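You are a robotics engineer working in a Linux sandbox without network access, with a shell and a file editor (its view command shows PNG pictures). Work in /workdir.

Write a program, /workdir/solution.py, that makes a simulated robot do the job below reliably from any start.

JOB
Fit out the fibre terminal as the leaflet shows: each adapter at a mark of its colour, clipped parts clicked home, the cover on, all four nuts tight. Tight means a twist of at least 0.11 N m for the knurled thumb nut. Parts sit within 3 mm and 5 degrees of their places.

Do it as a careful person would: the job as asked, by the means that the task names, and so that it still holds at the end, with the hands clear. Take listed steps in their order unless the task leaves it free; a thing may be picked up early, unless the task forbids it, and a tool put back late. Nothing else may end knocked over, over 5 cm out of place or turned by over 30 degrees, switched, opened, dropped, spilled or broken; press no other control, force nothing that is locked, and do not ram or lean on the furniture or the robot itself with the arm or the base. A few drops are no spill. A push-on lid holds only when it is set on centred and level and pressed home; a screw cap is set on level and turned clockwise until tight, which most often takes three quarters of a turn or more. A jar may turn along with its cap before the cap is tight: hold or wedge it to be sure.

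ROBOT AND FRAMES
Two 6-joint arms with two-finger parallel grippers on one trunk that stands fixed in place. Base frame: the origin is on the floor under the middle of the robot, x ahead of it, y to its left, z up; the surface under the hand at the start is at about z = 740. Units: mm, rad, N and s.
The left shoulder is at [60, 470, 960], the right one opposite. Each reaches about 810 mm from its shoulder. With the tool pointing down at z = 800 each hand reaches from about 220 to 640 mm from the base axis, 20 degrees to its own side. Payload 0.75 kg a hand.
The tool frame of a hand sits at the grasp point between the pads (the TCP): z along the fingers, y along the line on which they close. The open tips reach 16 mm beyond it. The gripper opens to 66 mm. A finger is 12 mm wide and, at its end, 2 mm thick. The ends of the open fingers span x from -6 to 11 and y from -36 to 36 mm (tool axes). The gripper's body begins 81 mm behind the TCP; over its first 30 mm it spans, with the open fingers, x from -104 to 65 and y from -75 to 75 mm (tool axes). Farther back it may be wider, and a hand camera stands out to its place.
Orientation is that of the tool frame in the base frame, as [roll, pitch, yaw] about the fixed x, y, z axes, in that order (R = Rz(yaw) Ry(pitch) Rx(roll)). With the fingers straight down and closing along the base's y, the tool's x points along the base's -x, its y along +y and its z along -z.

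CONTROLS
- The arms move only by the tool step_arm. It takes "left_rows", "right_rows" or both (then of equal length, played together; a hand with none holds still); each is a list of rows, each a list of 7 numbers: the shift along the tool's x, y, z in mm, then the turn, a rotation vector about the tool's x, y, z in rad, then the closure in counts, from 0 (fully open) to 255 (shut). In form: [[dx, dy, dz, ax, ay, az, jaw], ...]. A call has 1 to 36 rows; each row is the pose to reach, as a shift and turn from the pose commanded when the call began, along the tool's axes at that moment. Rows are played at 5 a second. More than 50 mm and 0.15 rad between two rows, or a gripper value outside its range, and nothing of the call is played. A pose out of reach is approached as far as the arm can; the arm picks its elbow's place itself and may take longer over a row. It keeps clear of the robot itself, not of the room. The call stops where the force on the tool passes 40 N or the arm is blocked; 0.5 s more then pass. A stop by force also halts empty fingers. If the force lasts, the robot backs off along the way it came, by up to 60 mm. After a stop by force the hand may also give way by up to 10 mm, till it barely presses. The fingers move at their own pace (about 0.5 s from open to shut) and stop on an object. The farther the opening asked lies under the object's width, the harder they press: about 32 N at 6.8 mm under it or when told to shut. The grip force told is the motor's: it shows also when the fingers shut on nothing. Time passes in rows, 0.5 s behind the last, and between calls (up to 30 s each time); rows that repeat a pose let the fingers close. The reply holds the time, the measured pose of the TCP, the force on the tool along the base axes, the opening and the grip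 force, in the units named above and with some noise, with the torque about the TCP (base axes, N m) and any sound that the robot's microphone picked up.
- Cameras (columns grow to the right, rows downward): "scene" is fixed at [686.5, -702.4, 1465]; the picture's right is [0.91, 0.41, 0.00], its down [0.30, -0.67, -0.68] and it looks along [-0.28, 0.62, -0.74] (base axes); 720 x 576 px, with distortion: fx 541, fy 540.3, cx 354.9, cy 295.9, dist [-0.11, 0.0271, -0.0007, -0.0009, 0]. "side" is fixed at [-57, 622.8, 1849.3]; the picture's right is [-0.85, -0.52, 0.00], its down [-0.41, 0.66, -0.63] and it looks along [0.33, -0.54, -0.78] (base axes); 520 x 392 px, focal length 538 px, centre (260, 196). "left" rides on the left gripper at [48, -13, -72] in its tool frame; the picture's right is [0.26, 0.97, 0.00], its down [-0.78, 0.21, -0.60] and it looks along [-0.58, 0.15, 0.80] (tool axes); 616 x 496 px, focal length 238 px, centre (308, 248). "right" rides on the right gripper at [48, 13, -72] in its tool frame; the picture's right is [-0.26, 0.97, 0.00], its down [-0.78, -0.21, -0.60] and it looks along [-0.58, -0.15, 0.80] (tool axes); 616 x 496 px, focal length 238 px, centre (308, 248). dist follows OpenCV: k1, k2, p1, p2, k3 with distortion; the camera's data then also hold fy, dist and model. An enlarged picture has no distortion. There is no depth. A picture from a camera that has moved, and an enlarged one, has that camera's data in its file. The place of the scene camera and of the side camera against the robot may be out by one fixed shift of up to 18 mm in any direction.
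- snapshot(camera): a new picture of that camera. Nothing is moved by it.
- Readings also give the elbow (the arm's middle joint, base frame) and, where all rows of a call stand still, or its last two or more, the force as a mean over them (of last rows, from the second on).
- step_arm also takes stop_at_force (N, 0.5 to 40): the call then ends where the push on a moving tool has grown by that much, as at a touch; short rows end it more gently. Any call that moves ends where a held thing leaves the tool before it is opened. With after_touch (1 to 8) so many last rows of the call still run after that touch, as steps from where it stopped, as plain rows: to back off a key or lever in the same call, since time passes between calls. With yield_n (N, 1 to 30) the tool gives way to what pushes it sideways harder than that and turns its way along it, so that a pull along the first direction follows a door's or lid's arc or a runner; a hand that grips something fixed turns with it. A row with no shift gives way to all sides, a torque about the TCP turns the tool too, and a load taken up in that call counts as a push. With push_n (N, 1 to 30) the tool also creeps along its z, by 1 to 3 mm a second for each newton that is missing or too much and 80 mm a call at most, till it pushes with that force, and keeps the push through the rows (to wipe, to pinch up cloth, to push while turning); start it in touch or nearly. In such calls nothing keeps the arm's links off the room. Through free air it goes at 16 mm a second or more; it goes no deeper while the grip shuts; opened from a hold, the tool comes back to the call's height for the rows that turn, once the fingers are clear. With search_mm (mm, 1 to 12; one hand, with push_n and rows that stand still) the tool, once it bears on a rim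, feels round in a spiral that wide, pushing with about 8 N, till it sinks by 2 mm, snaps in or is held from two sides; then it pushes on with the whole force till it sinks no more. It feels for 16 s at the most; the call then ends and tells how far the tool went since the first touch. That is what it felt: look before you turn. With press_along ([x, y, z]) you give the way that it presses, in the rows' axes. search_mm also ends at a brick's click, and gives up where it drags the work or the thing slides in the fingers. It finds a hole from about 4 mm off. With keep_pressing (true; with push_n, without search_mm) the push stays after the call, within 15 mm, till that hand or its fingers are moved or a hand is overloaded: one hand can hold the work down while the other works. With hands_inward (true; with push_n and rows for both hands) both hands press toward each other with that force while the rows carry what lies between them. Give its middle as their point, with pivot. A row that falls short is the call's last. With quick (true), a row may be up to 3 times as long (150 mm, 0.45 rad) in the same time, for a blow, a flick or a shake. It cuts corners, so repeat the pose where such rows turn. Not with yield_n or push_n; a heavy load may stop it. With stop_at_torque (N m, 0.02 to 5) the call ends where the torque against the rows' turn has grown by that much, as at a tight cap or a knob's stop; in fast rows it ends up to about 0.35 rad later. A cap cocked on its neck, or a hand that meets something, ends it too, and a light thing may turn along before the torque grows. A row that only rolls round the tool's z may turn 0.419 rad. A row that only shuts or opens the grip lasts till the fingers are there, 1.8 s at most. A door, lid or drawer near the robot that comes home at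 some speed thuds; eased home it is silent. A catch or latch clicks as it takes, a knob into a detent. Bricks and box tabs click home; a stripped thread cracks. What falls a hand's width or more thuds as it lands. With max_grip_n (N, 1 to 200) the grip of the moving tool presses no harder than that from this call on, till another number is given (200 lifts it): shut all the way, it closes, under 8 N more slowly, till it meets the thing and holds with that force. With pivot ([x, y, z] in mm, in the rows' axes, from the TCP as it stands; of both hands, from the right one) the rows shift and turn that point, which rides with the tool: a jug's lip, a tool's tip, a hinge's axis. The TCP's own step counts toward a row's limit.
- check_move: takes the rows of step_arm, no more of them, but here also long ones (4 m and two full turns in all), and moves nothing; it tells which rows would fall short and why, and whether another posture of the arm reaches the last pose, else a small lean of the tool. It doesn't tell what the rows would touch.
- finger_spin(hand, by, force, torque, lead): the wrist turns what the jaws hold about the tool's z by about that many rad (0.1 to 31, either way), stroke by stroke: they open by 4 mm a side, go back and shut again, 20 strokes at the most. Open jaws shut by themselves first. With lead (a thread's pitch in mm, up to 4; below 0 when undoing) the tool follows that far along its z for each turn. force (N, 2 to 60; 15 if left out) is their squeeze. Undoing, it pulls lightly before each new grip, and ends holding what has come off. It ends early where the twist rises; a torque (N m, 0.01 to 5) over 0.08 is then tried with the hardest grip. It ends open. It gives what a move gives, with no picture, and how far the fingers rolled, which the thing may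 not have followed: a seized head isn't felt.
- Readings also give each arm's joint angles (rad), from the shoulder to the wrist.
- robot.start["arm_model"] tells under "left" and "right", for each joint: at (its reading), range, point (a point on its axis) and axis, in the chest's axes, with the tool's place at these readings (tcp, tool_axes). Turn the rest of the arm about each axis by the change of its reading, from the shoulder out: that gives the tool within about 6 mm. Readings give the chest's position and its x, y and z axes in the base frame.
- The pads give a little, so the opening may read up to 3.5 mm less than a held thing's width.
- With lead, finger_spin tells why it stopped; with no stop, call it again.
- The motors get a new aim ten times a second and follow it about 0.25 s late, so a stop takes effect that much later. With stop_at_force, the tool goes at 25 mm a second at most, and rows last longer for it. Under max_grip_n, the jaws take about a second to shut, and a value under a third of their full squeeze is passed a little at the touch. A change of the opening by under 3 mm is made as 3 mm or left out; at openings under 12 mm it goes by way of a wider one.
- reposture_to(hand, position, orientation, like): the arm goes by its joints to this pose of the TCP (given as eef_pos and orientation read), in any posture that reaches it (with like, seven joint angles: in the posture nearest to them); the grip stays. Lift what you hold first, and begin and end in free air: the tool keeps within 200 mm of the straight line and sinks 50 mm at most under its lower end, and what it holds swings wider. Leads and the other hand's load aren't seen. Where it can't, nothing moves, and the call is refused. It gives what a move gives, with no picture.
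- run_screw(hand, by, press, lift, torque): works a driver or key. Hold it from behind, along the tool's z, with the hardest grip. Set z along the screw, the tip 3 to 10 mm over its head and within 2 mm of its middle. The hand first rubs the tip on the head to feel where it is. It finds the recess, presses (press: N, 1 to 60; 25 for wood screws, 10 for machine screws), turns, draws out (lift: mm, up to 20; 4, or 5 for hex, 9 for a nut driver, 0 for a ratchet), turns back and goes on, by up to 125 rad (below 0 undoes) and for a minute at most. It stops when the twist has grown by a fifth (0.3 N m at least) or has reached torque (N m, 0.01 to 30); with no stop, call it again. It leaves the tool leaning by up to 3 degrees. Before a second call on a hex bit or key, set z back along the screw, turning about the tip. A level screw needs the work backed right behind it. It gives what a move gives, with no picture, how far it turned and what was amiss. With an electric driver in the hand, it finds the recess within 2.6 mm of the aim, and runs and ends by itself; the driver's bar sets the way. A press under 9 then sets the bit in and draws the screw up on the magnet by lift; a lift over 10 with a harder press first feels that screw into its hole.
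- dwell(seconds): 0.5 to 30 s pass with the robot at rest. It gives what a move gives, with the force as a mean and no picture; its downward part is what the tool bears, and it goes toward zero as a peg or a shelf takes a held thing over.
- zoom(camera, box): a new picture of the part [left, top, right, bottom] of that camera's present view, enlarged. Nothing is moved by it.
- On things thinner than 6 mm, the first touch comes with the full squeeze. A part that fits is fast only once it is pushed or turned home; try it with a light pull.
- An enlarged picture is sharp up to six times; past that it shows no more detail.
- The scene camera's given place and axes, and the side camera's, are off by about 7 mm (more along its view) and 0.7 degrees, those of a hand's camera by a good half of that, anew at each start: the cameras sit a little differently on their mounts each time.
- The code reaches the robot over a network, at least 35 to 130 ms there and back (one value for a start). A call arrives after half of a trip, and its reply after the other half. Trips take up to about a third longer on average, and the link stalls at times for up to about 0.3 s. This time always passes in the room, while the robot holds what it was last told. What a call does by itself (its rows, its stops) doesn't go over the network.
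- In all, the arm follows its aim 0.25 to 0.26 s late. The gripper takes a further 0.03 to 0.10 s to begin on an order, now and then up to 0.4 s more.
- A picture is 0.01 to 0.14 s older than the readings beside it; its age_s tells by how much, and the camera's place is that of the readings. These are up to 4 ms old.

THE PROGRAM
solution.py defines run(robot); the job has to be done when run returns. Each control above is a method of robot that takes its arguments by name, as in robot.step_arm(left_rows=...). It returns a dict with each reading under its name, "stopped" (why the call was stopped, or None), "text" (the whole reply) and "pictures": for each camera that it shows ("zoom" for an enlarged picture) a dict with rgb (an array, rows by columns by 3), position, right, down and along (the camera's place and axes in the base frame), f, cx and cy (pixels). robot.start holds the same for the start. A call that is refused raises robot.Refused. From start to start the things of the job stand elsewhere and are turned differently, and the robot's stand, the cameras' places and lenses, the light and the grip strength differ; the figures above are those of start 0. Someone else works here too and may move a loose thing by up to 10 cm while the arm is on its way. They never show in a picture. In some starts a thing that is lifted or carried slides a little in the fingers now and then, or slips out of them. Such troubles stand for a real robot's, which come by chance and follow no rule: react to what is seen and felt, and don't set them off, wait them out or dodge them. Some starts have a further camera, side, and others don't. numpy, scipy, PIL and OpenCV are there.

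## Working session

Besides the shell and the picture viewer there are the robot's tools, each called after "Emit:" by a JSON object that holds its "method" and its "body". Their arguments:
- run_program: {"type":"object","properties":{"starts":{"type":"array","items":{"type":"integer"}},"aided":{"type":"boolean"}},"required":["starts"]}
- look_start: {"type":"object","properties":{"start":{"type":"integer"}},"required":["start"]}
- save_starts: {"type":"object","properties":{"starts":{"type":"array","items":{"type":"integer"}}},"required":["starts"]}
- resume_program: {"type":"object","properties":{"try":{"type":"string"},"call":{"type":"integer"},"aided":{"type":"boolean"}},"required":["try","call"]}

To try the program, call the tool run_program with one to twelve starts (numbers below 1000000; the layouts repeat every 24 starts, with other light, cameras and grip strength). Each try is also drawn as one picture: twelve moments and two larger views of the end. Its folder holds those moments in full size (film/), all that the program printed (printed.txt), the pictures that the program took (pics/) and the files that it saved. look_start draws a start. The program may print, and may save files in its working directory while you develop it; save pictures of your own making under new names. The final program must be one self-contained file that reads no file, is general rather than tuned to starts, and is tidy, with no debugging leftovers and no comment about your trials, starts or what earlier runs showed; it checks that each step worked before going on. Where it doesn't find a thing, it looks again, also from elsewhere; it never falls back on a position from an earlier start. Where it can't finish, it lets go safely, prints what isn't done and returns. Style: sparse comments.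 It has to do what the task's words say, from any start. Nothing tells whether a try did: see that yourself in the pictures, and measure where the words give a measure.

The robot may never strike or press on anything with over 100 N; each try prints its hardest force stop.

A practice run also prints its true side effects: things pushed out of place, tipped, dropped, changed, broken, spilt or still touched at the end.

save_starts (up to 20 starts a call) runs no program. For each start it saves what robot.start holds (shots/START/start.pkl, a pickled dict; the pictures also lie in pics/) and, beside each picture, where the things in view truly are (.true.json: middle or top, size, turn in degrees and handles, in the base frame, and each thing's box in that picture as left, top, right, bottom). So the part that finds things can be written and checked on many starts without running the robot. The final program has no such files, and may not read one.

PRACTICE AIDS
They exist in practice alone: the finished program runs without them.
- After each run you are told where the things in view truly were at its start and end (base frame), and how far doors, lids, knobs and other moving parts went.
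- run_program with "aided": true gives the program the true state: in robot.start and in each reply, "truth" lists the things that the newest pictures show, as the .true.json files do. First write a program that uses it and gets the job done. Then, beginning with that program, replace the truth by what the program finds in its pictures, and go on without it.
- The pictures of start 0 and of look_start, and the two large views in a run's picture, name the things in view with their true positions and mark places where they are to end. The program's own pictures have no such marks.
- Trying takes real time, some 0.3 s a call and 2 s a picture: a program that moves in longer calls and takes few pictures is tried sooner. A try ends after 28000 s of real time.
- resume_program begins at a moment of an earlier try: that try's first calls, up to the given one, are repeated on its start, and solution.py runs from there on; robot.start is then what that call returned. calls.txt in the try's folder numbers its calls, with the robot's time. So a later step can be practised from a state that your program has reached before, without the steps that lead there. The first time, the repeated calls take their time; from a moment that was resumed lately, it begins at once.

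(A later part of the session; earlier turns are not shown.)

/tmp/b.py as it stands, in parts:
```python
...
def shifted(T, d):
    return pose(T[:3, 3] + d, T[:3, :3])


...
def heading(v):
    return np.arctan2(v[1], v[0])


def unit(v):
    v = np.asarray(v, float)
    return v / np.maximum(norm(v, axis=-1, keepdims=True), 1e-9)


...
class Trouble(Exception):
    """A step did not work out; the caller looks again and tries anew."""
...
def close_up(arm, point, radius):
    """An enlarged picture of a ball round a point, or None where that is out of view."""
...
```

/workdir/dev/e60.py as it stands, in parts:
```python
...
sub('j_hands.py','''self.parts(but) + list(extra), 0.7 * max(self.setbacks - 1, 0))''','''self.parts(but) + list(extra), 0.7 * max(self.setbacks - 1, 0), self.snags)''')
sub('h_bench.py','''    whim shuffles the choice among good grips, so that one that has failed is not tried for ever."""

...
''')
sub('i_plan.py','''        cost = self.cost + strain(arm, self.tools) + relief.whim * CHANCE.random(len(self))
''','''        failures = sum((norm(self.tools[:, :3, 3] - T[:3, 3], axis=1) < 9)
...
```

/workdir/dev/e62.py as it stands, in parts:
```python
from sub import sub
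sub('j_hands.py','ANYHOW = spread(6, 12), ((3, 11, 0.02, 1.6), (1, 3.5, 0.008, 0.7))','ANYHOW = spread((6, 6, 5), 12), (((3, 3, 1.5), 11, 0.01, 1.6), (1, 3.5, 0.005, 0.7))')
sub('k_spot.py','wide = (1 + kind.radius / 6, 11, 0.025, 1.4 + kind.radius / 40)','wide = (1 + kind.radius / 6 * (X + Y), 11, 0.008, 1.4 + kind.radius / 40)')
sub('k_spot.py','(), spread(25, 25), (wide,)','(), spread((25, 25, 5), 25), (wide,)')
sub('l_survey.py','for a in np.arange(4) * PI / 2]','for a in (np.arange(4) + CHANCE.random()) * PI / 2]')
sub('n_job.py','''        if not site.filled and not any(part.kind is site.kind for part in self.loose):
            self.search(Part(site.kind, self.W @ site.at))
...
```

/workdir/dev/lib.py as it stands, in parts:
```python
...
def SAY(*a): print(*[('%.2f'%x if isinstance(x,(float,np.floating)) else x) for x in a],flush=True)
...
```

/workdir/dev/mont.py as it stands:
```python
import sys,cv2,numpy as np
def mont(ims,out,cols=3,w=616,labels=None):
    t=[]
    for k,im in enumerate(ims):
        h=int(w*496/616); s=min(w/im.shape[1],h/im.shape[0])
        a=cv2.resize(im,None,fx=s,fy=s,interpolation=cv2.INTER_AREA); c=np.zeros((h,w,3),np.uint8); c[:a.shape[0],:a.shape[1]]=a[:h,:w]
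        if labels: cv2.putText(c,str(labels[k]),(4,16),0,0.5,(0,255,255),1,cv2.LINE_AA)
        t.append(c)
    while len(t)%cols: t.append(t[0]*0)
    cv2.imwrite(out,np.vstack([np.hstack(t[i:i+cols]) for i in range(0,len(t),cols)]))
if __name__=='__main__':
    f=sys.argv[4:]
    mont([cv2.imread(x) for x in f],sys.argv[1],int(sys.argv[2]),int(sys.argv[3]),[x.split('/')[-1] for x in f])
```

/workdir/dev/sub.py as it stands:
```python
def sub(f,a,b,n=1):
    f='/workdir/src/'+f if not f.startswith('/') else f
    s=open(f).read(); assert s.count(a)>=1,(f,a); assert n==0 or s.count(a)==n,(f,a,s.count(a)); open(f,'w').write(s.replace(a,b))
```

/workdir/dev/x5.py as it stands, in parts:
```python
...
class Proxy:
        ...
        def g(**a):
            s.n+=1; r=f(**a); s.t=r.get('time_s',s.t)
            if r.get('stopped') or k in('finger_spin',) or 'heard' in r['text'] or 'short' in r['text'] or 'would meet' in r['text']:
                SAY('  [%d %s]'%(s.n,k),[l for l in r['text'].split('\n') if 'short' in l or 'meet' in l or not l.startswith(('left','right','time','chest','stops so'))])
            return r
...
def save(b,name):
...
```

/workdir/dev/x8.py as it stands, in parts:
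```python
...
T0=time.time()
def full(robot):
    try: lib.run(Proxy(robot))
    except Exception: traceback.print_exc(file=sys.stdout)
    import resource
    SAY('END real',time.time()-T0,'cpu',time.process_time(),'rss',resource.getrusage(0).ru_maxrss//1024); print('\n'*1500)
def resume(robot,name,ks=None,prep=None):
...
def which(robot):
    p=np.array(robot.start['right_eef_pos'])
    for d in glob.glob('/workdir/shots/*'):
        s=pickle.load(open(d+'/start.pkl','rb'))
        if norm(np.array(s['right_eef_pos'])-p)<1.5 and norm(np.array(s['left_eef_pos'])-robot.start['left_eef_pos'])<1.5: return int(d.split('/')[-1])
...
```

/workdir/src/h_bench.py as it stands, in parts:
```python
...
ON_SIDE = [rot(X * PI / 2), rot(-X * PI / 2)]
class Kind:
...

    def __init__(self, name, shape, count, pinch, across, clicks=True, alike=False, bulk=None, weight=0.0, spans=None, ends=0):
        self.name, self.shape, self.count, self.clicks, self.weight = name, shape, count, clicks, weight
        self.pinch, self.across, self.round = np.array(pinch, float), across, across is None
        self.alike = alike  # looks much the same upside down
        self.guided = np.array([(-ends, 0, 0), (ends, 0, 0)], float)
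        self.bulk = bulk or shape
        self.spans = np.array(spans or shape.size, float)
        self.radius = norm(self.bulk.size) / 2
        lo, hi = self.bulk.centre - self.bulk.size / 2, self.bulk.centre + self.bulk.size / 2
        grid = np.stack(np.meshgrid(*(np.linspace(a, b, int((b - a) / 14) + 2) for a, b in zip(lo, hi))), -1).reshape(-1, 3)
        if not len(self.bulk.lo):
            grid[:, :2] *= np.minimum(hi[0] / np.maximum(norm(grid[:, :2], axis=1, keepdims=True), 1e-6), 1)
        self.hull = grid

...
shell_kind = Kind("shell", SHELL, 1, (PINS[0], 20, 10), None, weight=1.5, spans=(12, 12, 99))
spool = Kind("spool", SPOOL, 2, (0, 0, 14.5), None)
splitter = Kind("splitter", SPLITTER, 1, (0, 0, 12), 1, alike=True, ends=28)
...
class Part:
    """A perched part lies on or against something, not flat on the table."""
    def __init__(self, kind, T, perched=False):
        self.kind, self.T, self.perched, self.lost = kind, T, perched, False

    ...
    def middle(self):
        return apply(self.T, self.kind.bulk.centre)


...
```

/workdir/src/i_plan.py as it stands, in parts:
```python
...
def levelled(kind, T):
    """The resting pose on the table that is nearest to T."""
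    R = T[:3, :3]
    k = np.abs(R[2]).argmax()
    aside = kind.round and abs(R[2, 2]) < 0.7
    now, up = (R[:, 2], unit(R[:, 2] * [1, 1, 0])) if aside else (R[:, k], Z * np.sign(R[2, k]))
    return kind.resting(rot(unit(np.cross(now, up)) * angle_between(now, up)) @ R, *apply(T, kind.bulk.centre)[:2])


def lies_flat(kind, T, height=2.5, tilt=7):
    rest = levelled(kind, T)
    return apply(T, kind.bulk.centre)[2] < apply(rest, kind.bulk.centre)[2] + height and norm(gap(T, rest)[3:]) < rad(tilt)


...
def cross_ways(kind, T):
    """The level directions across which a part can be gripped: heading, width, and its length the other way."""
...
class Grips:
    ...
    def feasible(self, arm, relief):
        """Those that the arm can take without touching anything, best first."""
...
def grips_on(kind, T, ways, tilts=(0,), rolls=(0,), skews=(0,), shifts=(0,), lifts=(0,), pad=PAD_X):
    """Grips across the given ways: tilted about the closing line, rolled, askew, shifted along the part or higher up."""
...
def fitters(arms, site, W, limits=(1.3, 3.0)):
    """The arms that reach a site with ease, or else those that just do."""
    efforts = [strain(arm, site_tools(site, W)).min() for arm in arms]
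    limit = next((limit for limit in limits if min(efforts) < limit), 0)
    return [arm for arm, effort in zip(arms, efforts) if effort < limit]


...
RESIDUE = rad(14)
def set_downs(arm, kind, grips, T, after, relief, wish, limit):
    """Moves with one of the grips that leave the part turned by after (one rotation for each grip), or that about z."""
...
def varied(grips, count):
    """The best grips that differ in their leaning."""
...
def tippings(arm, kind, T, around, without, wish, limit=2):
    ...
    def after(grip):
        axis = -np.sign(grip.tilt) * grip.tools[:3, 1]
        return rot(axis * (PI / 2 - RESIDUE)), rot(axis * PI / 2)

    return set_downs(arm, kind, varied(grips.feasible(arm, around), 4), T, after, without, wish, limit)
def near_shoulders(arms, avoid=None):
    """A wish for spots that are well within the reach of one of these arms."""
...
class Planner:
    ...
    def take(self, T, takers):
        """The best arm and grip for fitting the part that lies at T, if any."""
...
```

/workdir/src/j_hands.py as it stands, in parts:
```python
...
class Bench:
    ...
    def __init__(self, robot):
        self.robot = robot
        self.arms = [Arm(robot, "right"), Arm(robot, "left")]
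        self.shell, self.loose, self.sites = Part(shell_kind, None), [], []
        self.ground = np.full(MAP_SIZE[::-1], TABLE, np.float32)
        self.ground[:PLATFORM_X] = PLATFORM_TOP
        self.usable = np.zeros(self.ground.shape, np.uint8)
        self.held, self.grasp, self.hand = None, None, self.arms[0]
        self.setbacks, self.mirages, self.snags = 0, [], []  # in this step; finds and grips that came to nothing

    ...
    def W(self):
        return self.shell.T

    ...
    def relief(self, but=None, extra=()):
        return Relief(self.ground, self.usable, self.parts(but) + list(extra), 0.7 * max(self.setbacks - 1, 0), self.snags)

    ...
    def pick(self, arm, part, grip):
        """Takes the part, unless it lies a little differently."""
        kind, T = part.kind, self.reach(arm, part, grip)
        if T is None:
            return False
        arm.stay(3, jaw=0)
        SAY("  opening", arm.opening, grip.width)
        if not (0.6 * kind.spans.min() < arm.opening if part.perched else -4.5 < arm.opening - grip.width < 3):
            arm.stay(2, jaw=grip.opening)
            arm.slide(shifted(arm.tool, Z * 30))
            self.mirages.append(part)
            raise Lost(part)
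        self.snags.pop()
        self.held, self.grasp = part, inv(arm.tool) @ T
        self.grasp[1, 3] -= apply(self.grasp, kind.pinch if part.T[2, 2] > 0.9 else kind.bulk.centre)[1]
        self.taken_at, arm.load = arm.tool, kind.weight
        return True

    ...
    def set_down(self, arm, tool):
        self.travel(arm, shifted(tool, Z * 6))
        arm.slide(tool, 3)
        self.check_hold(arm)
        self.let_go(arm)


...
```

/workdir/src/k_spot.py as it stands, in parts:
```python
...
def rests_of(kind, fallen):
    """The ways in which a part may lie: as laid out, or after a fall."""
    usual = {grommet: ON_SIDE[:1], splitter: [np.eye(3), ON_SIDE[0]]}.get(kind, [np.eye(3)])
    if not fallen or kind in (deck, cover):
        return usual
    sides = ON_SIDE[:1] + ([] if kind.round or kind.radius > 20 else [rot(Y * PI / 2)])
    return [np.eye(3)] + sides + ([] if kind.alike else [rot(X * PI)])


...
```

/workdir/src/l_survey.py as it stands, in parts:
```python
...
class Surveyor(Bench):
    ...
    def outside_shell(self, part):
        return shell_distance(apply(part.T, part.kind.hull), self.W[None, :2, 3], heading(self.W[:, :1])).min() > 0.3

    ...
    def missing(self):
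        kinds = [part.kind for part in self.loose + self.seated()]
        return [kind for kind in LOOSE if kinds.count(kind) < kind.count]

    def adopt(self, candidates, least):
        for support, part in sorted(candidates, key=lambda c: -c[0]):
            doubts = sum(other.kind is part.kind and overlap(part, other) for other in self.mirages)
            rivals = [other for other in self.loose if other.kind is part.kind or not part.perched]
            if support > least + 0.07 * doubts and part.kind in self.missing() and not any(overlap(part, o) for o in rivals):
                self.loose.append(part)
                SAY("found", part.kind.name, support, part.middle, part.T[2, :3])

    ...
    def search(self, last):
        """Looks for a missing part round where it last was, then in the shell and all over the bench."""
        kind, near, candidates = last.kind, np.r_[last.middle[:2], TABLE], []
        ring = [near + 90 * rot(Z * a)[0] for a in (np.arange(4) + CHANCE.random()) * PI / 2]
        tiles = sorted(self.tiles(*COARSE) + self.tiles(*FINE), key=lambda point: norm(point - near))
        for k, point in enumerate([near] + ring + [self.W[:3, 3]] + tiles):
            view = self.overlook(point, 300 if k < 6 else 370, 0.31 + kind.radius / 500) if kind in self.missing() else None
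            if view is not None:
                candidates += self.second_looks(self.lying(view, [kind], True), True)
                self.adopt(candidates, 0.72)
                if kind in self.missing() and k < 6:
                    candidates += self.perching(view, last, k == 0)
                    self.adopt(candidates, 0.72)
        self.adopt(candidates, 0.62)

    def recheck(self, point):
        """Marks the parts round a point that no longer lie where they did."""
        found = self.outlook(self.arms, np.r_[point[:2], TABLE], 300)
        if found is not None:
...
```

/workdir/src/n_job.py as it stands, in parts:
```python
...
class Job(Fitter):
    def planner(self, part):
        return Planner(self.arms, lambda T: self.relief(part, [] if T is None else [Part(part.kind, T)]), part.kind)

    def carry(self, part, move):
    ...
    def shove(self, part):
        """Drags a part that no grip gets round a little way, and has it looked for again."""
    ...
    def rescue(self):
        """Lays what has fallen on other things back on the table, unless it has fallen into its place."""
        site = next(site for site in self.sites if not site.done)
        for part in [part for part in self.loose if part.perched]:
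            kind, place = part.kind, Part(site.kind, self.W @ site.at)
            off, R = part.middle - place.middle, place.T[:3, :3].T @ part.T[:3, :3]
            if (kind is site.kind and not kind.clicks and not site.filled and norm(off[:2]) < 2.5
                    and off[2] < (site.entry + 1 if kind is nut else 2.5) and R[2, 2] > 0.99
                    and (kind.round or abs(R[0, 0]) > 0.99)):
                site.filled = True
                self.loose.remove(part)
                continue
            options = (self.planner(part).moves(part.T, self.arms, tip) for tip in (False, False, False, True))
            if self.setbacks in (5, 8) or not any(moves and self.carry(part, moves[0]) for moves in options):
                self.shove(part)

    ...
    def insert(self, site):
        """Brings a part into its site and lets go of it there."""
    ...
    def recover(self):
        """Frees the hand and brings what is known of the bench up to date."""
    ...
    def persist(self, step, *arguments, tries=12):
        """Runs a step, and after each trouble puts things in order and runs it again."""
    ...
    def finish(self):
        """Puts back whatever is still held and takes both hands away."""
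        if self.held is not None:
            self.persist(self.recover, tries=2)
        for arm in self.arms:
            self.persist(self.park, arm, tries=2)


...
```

View /workdir/runs/047_start90/film.png

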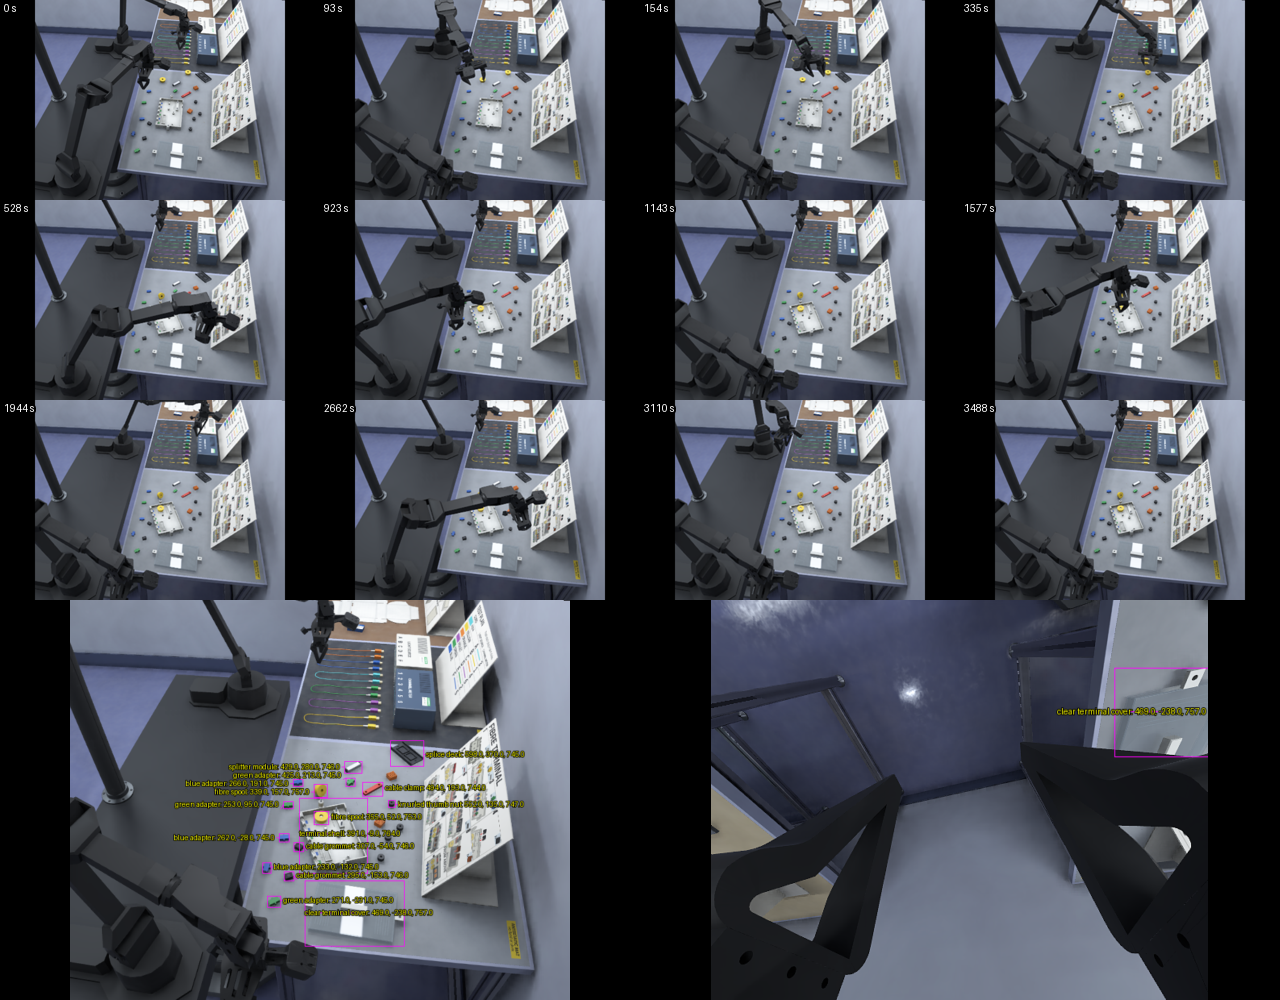

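```bash
cd /workdir; sed -n 55,142p runs/047_start90/printed.txt | cut -c1-170; ls runs/047_start90 | head -30; ls runs/047_start90/pics | wc -l; cat dev/lib.py; cat dev/x5.py | head -80
```

```text
=== site 0 spool call 95 t 279.60 real 433.57 cpu 75.84 rss 303
   dry [ 0.28  0.55 -0.74  0.03 -0.12 -0.14]
  down [-0.55 -0.13 -0.11]
  down [-0.55 -0.13 -0.11]
pick spool left miss [ 0.41 -0.38  0.11] z 1.04 change [ 0.89 -1.74  0.  ]
  opening 36.70 38.80
  [101 step_arm] ['stopped in row 15 (left hand): the held thing left the tool; the commanded pose is now the measured one']
Trying again: the spool slipped out of the fingers
  at call 101
  let go 26.00 25.90 [70.47 70.47 70.48 70.48 59.38]
  tumbled spool 0.81 [368.62  67.78 763.91] [-0.27  0.91  0.31] True 1.00 -3.60 0.00
found spool 0.75 [368.62  67.78 763.91] [-0.27  0.91  0.31]
   dry [-0.17  1.46 -0.27 -0.11 -0.06 -0.07]
   dry [ 0.71 -0.19  0.55 -0.02  0.06 -0.08]
  down [-1.15  0.31 -0.04]
  down [-1.15  0.31 -0.04]
pick spool left miss [ 1.03 -0.58  0.04] z 0.00 change [-0.27 -0.56  0.36]
  opening 29.50 38.80
  shell 0.89 729 [ 0.45  0.07 -0.14  0.02 -0.02 -0.06]
  let go 55.50 55.40 [22.65 22.66 22.66 22.67 22.67]
   dry [-1.54 -0.93 -1.33  0.1   0.1   0.01]
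   dry [-0.06  0.44  0.32  0.04  0.02 -0.19]
  down [-1.14 -0.21 -1.83]
  down [-1.14 -0.21 -1.83]
pick spool left miss [0.21 1.14 1.83] z 1.51 change [1.3  1.27 0.  ]
  opening 37.40 38.80
  shell 0.90 914 [-0.44 -0.13  0.23  0.07 -0.05  0.04]
  held 0.93 0.92 [ 0.43 -1.62 -0.33 -0.37 -0.09 -0.  ] [ 0.41 -1.59 -0.37 -0.33 -0.08  0.04]
   dry [ 0.17 -0.53 -0.2  -0.08  0.07 -0.04]
  tap [-1.39  0.51 11.45] entry 14.30 [ 1.1 -1.4  4.1] []
   F 4 [-0.03  0.44  6.17] [ 1.3 -2.3  3.6] []
   F 4 [-0.03  0.47  1.16] [ 1.2 -1.7  4.9] []
   F 4 [-0.34  0.52  0.81] [-0.6  1.5 11.5] []
   F 8 [-0.41  0.74  0.65] [-2.3  4.8 14.6] []
  [136 step_arm] ['heard: snap']
   F 12 [-0.59  1.05 -0.24] [-3.5  5.5 17.9] ['heard: snap']
  let go 63.40 63.40 [8.51 8.54 8.57 8.6  8.61]
  shell 0.90 1304 [ 0.   -0.13  0.06  0.01  0.03 -0.  ]
=== site 1 spool call 139 t 363.50 real 515.04 cpu 85.63 rss 303
carry spool 1 30.00 [344. 176.]
Trying again: the spool is not where it should be
  at call 142
  tumbled spool 0.84 [346.96 152.56 757.45] [-0.09  0.95  0.31] True 1.00 -3.14 0.00
  second look spool 0.63 0.62 [346.5  153.35 758.41]
  second look spool 0.56 0.54 [346.14 153.81 758.41]
  second look spool 0.55 0.34 [344.48 156.12 758.41]
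found spool 0.78 [346.96 152.56 757.45] [-0.09  0.95  0.31]
Trying again: the spool is not where it should be
  at call 233
  tumbled spool 0.85 [347.42 152.36 757.47] [0.4  0.86 0.31] True 1.00 -3.48 0.00
  second look spool 0.48 0.55 [345.42 154.85 758.4 ]
  second look spool 0.65 0.62 [346.31 153.21 758.4 ]
  second look spool 0.56 0.57 [346.23 153.82 758.41]
found spool 0.79 [347.42 152.36 757.47] [0.4  0.86 0.31]
   dry [ 0.12 -0.73 -0.23 -0.03  0.21  0.23]
  down [ 0.18  0.43 -0.15]
  down [ 0.18  0.43 -0.15]
pick spool left miss [ 0.34 -0.27  0.24] z 0.00 change [ 0.22  0.69 -0.66]
  opening 16.60 16.85
  let go 42.60 42.80 [15.65 15.65 15.66 15.66 15.66]
carry spool 2 0.00 [336.11 154.96]
Trying again: the spool is not where it should be
  at call 333
  second look green adapter 0.74 0.92 [427.04 212.81 745.  ]
found green adapter 0.86 [427.13 212.67 745.  ] [-0. -0.  1.]
  tumbled spool 0.83 [339.91 157.12 758.6 ] [ 0.94 -0.17  0.31] True 0.90 -2.27 0.00
  second look spool 0.50 0.43 [340.66 156.78 758.4 ]
  second look spool 0.59 0.61 [338.47 158.55 758.41]
  second look spool 0.67 0.65 [339.54 157.92 758.4 ]
  second look spool 0.72 0.69 [339.05 158.03 758.4 ]
  tumbled spool 0.75 [356.55  51.08 754.62] [0.06 0.02 1.  ] True 1.00 -16.38 0.31
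  tumbled spool 0.96 [355.79  52.29 756.07] [0.01 0.04 1.  ] True 1.00 -14.63 0.31
  second look spool 0.71 0.70 [339.   158.35 758.4 ]
  second look spool 0.71 0.68 [338.68 158.21 758.4 ]
  second look spool 0.70 0.67 [339.37 158.16 758.4 ]
Trying again: no spool is to be seen
  at call 529
first 0.53 637
first 0.90 587
first 0.90 591
  tumbled spool 0.73 [356.89  53.9  770.37] [-0.11 -0.21 -0.97] True 1.00 -4.55 0.00
  second look spool 0.71 0.68 [339.03 157.46 758.4 ]
  second look spool 0.69 0.69 [338.7  158.21 758.4 ]
  second look spool 0.69 0.66 [339.24 158.17 758.4 ]
found spool 0.67 [356.89  53.9  770.37] [-0.11 -0.21 -0.97]
  differently [-1.69 -2.38  2.75 -0.15  0.07 -0.  ]
  differently [-1.01 -3.55  3.46 -0.35  0.08 -0.  ]
  differently [ 2.78  4.96  2.97  0.52 -0.18  0.  ]
calls.txt
dbg
film
film.png
pics
printed.txt
s00.pkl
s01.pkl
solution.py
1230
import glob,sys,pickle,json
for _f in sorted(glob.glob('/workdir/src/*.py')):
    exec(compile(open(_f).read(),_f,'exec'),globals())
np.set_printoptions(suppress=True,linewidth=200,precision=2)
from mont import mont
def campose(p):
    u,_,v=np.linalg.svd(np.c_[p['right'],p['down'],p['along']])
    return pose(p['position'],u@v)
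def draw(view,edges,T,met=None,scale=1,img=None):
    if img is None: img=cv2.resize(view.rgb[:,:,::-1],None,fx=scale,fy=scale,interpolation=cv2.INTER_CUBIC).copy()
    uv=view.project(apply(T,edges.P))
    for k,p in enumerate(uv):
        c=(0,255,255) if met is None else ((0,255,0) if met[k]>0.25 else (0,0,255))
        cv2.circle(img,tuple(((p+0.5)*scale*16-8).astype(int)),12,c,-1,cv2.LINE_AA,4)
    return img
import os
_n=[0]
def SAY(*a): print(*[('%.2f'%x if isinstance(x,(float,np.floating)) else x) for x in a],flush=True)
def LOG(view,fit,tag):
    _n[0]+=1
    try:
        img=(255*(view.rgb[:,:,::-1]/255.)**0.7).astype(np.uint8).copy()
        if hasattr(fit,'edges'): draw(view,fit.edges[0],fit.T,fit.met,img=img)
        cv2.putText(img,'%d %s %.2f/%d'%(_n[0],tag,fit.support,fit.count),(4,22),0,0.8,(0,255,255),2)
        os.makedirs('dbg',exist_ok=True); cv2.imwrite('dbg/%03d.jpg'%_n[0],img)
    except Exception as e: print('LOG',e)
def DEV(f,*a):
    try: f(*a)
    except Trouble as e: SAY('  dev trouble',e)
def MARK_STEP(b,site): pass
_LOG=LOG
def LOG(view,fit,tag):
    if not fit: return
    _LOG(view,fit,tag)
    try:
        d=dict(tag=tag,n=_n[0],f=view.f,c=view.c,tool=view.tool,camera=view.camera,opening=view.opening,world=view.camera@fit.T if not hasattr(fit,'world') else fit.world,support=fit.support,png=cv2.imencode('.jpg',view.rgb,[1,96])[1],blind=np.packbits(view.blind))
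        pickle.dump(d,open('dbg/%03d.pkl'%_n[0],'wb'))
    except Exception as e: print('LOG',e)
from lib import *
import traceback,copy,time
Arm.heard=lambda a:[l for l in a.text.split('\n') if not l.startswith(('left','right','time','chest','stops so'))]
class Proxy:
    def __init__(s,r,n=0): s._r=r; s.n=n; s.start=r.start; s.Refused=r.Refused; s.t=0
    def __getattr__(s,k):
        f=getattr(s._r,k)
        def g(**a):
            s.n+=1; r=f(**a); s.t=r.get('time_s',s.t)
            if r.get('stopped') or k in('finger_spin',) or 'heard' in r['text'] or 'short' in r['text'] or 'would meet' in r['text']:
                SAY('  [%d %s]'%(s.n,k),[l for l in r['text'].split('\n') if 'short' in l or 'meet' in l or not l.startswith(('left','right','time','chest','stops so'))])
            return r
        return g
def save(b,name):
    r=b.robot; b.robot=None
    for a in b.arms: a.robot=None; a.sightings=[]
    b.calls=r.n
    kinds={id(k):k.name for k in LOOSE+(shell_kind,)}
    class P(pickle.Pickler):
        def persistent_id(s,o): return kinds.get(id(o))
    g,u=b.ground,b.usable
    import gzip
    with gzip.open(name,'wb',compresslevel=1) as f: P(f).dump(b.__dict__)
    b.robot=r
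    for a in b.arms: a.robot=r
def load(name,cls,robot=None):
    import gzip
    kinds={k.name:k for k in LOOSE+(shell_kind,)}
    class U(pickle.Unpickler):
        def persistent_load(s,i): return kinds[i]
    b=cls.__new__(cls); b.__dict__.update(U(gzip.open(name,'rb')).load())
    if robot is not None:
        b.robot=Proxy(robot,b.calls)
        for a in b.arms: a.robot=b.robot; a.snaps=0; a.take(robot.start)
    return b
def pic(v): return dict(rgb=v.rgb,f=v.f,cx=v.c[0]+.5,cy=v.c[1]+.5,motors=v.motors,opening=v.opening)
```

```bash
cd /workdir/dev; python3 - <<'E'
from sub import sub
sub('h_bench.py','''    def __init__(self, name, shape, count, pinch, across, clicks=True, alike=False, bulk=None, weight=0.0, spans=None, ends=0):
''','''    def __init__(self, name, shape, count, pinch, across, clicks=True, alike=False, bulk=None, weight=0.0, spans=None,
                 ends=0, lean=0):
''')
sub('h_bench.py','''        self.guided = np''','''        self.lean = rad(lean)  # how its axis rises when it lies on its side
        self.guided = np''')
sub('h_bench.py','(0, 0, 14.5), None)','(0, 0, 14.5), None, lean=18)')
sub('i_plan.py','''    now, up = (R[:, 2], unit(R[:, 2] * [1, 1, 0])) if aside else (R[:, k], Z * np.sign(R[2, k]))
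''','''    now, up = (R[:, 2], unit(R[:, 2] * [1, 1, 0]) + Z * np.tan(kind.lean)) if aside else (R[:, k], Z * np.sign(R[2, k]))
''')
sub('i_plan.py','''        axis = -np.sign(grip.tilt) * grip.tools[:3, 1]
        return rot(axis * (PI / 2 - RESIDUE)), rot(axis * PI / 2)
''','''        axis, quarter = -np.sign(grip.tilt) * grip.tools[:3, 1], PI / 2 - kind.lean * np.sign(top[2])
        return rot(axis * (min(quarter, PI / 2) - RESIDUE)), rot(axis * quarter)
''')
sub('k_spot.py','sides = ON_SIDE[:1] + (','sides = [rot(X * (PI / 2 - kind.lean))] + (')
sub('j_hands.py','''        if not (0.6 * kind.spans.min() < arm.opening if part.perched else -4.5 < arm.opening - grip.width < 3):''',
'''        loosely = part.perched or (kind is spool and T[2, 2] < 0.9)
        if not (0.6 * kind.spans.min() < arm.opening if loosely else -4.5 < arm.opening - grip.width < 3):''')
sub('l_survey.py','''        self.adopt(candidates, 0.62)

    def recheck''','''        self.adopt(candidates, 0.62)
        if kind in self.missing():
            self.mirages = []

    def recheck''')
sub('n_job.py','''            options = (self.planner(part).moves(part.T, self.arms, tip) for tip in (False, False, False, True))
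''','''            toppled = abs(part.T[2, 2]) < 0.7 and lies_flat(kind, part.T, tilt=25) and self.outside_shell(part)
            options = (self.planner(part).moves(part.T, self.arms, tip) for tip in (toppled, toppled, False, False, True))
''')
E
cat > x9.py <<'E'
from x8 import *
import lib
def topple(b,part,axis,quarters):
    """tips a part about its axis (0,1) without caring for uprightness"""
    kind=part.kind
    for q in range(quarters):
        for attempt in range(4):
            T=part.T; around=b.relief(); without=b.relief(part)
            if kind.round: ways=cross_ways(kind,T)[:12 if abs(T[2,2])>0.7 else 1]
            else: ways=[(heading(T[:3,axis]),kind.spans[axis],0)]
            grips=grips_on(kind,T,ways,tilts=(-38,-43,-47,30,35))
            if q: grips=grips[grips.tools[:,:3,2]@T[:3,2]>0]
            qq=PI/2-kind.lean if q==0 else PI/2+kind.lean
            def after(g):
                a=-np.sign(g.tilt)*g.tools[:3,1]
                return rot(a*(min(qq,rad(76)) if q==0 else qq-rad(25 if kind is spool else 14))),rot(a*qq)
            moves=[m for arm in b.arms for m in set_downs(arm,kind,varied(grips.feasible(arm,around),4),T,after,without,near_shoulders(b.arms),2)]
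            if not moves: SAY('no topple move'); return False
            try:
                if b.carry(part,min(moves,key=lambda m:m.cost)): break
            except Trouble as e:
                SAY('topple trouble',e); return True
    return True
def trial(b,kind,axis,quarters):
    arms=b.arms; b.setbacks=0; b.snags=[]
    parts=sorted((p for p in b.loose if p.kind is kind),key=lambda p:min(abs(norm(p.middle[:2]-a.chain.shoulder[:2])-430) for a in arms))
    for part in parts:
        if topple(b,part,axis,quarters): break
    else: SAY('##',kind.name,axis,quarters,'not toppled'); return
    n=b.robot.n; SAY('## toppled',kind.name,axis,quarters,'call',n,part.middle,part.T[2,:3])
    others=[p for p in b.loose if p.kind is kind and p is not part]
    site=next(s for s in b.sites if s.kind is kind)
    part.lost=True
    def step():
        if b.setbacks==0: b.recover()
        if kind in b.missing(): b.search(Part(kind,b.W@site.at))
        b.rescue()
        mine=[p for p in b.loose if p.kind is kind and p not in others]
        SAY('  mine',[(p.middle,p.T[2,:3]) for p in mine])
        keep=b.loose
        class L(list):
            pass
        takers=fitters(b.arms,site,b.W)
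        if not mine: raise Trouble('none')
        p=mine[0]
        for _ in range(20):
            route=next((r for r in (b.planner(p).route(p.T,takers,d) for d in range(5)) if r is not None),None)
            if route is None: b.shove(p)
            if route: SAY('carry',kind.name,len(route),np.degrees(route[0].grip.tilt)); b.carry(p,route[0])
            else:
                arm,grip=b.planner(p).take(p.T,takers) or (None,None)
                if arm and b.pick(arm,p,grip):
                    b.set_down(arm,shifted(b.taken_at,Z*0.7)); v=close_up(arm,p.middle,kind.radius+9)
                    if v: cv2.imwrite('up_%s_%d_%d.jpg'%(kind.name.replace(' ',''),axis,quarters),v.rgb[:,:,::-1])
                    return
        raise Trouble('no')
    try: b.persist(step,tries=6); SAY('## OK',kind.name,axis,quarters,'calls',b.robot.n-n,'setbacks',b.setbacks)
    except Trouble as e: SAY('## FAILED',kind.name,axis,quarters,e,'call',b.robot.n)
def trials(plan):
    def run(robot):
        try:
            w=which(robot); SAY('start',w)
            b=Job(Proxy(robot)); b.persist(b.prepare,tries=2); b.persist(b.place_shell)
            for k,(name,axis,q) in enumerate(plan[w]):
                save(b,'t%02d.pkl'%k); SAY('## call',b.robot.n,k)
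                trial(b,getattr(lib,name),axis,q)
            b.finish()
        except Exception: traceback.print_exc(file=sys.stdout)
        SAY('END real',time.time()-T0); print('\n'*1500)
    return run
E
cat > ../solution.py <<'E'
import sys; sys.path.insert(0,'/workdir/dev')
from x9 import trials
A=[('spool',0,1),('blue_adapter',1,1),('nut',0,1),('holder',0,1)]
B=[('spool',0,2),('green_adapter',0,1),('nut',0,2),('holder',1,1)]
C=[('holder',0,2),('grommet',1,1),('green_adapter',1,1),('spool',0,1)]
run=trials({1:A,2:B,3:C,4:A,5:B,6:C})
E
ls ../shots
```

```text
0
1
10
11
12
13
14
15
16
17
18
19
2
3
4
5
6
7
8
9
```

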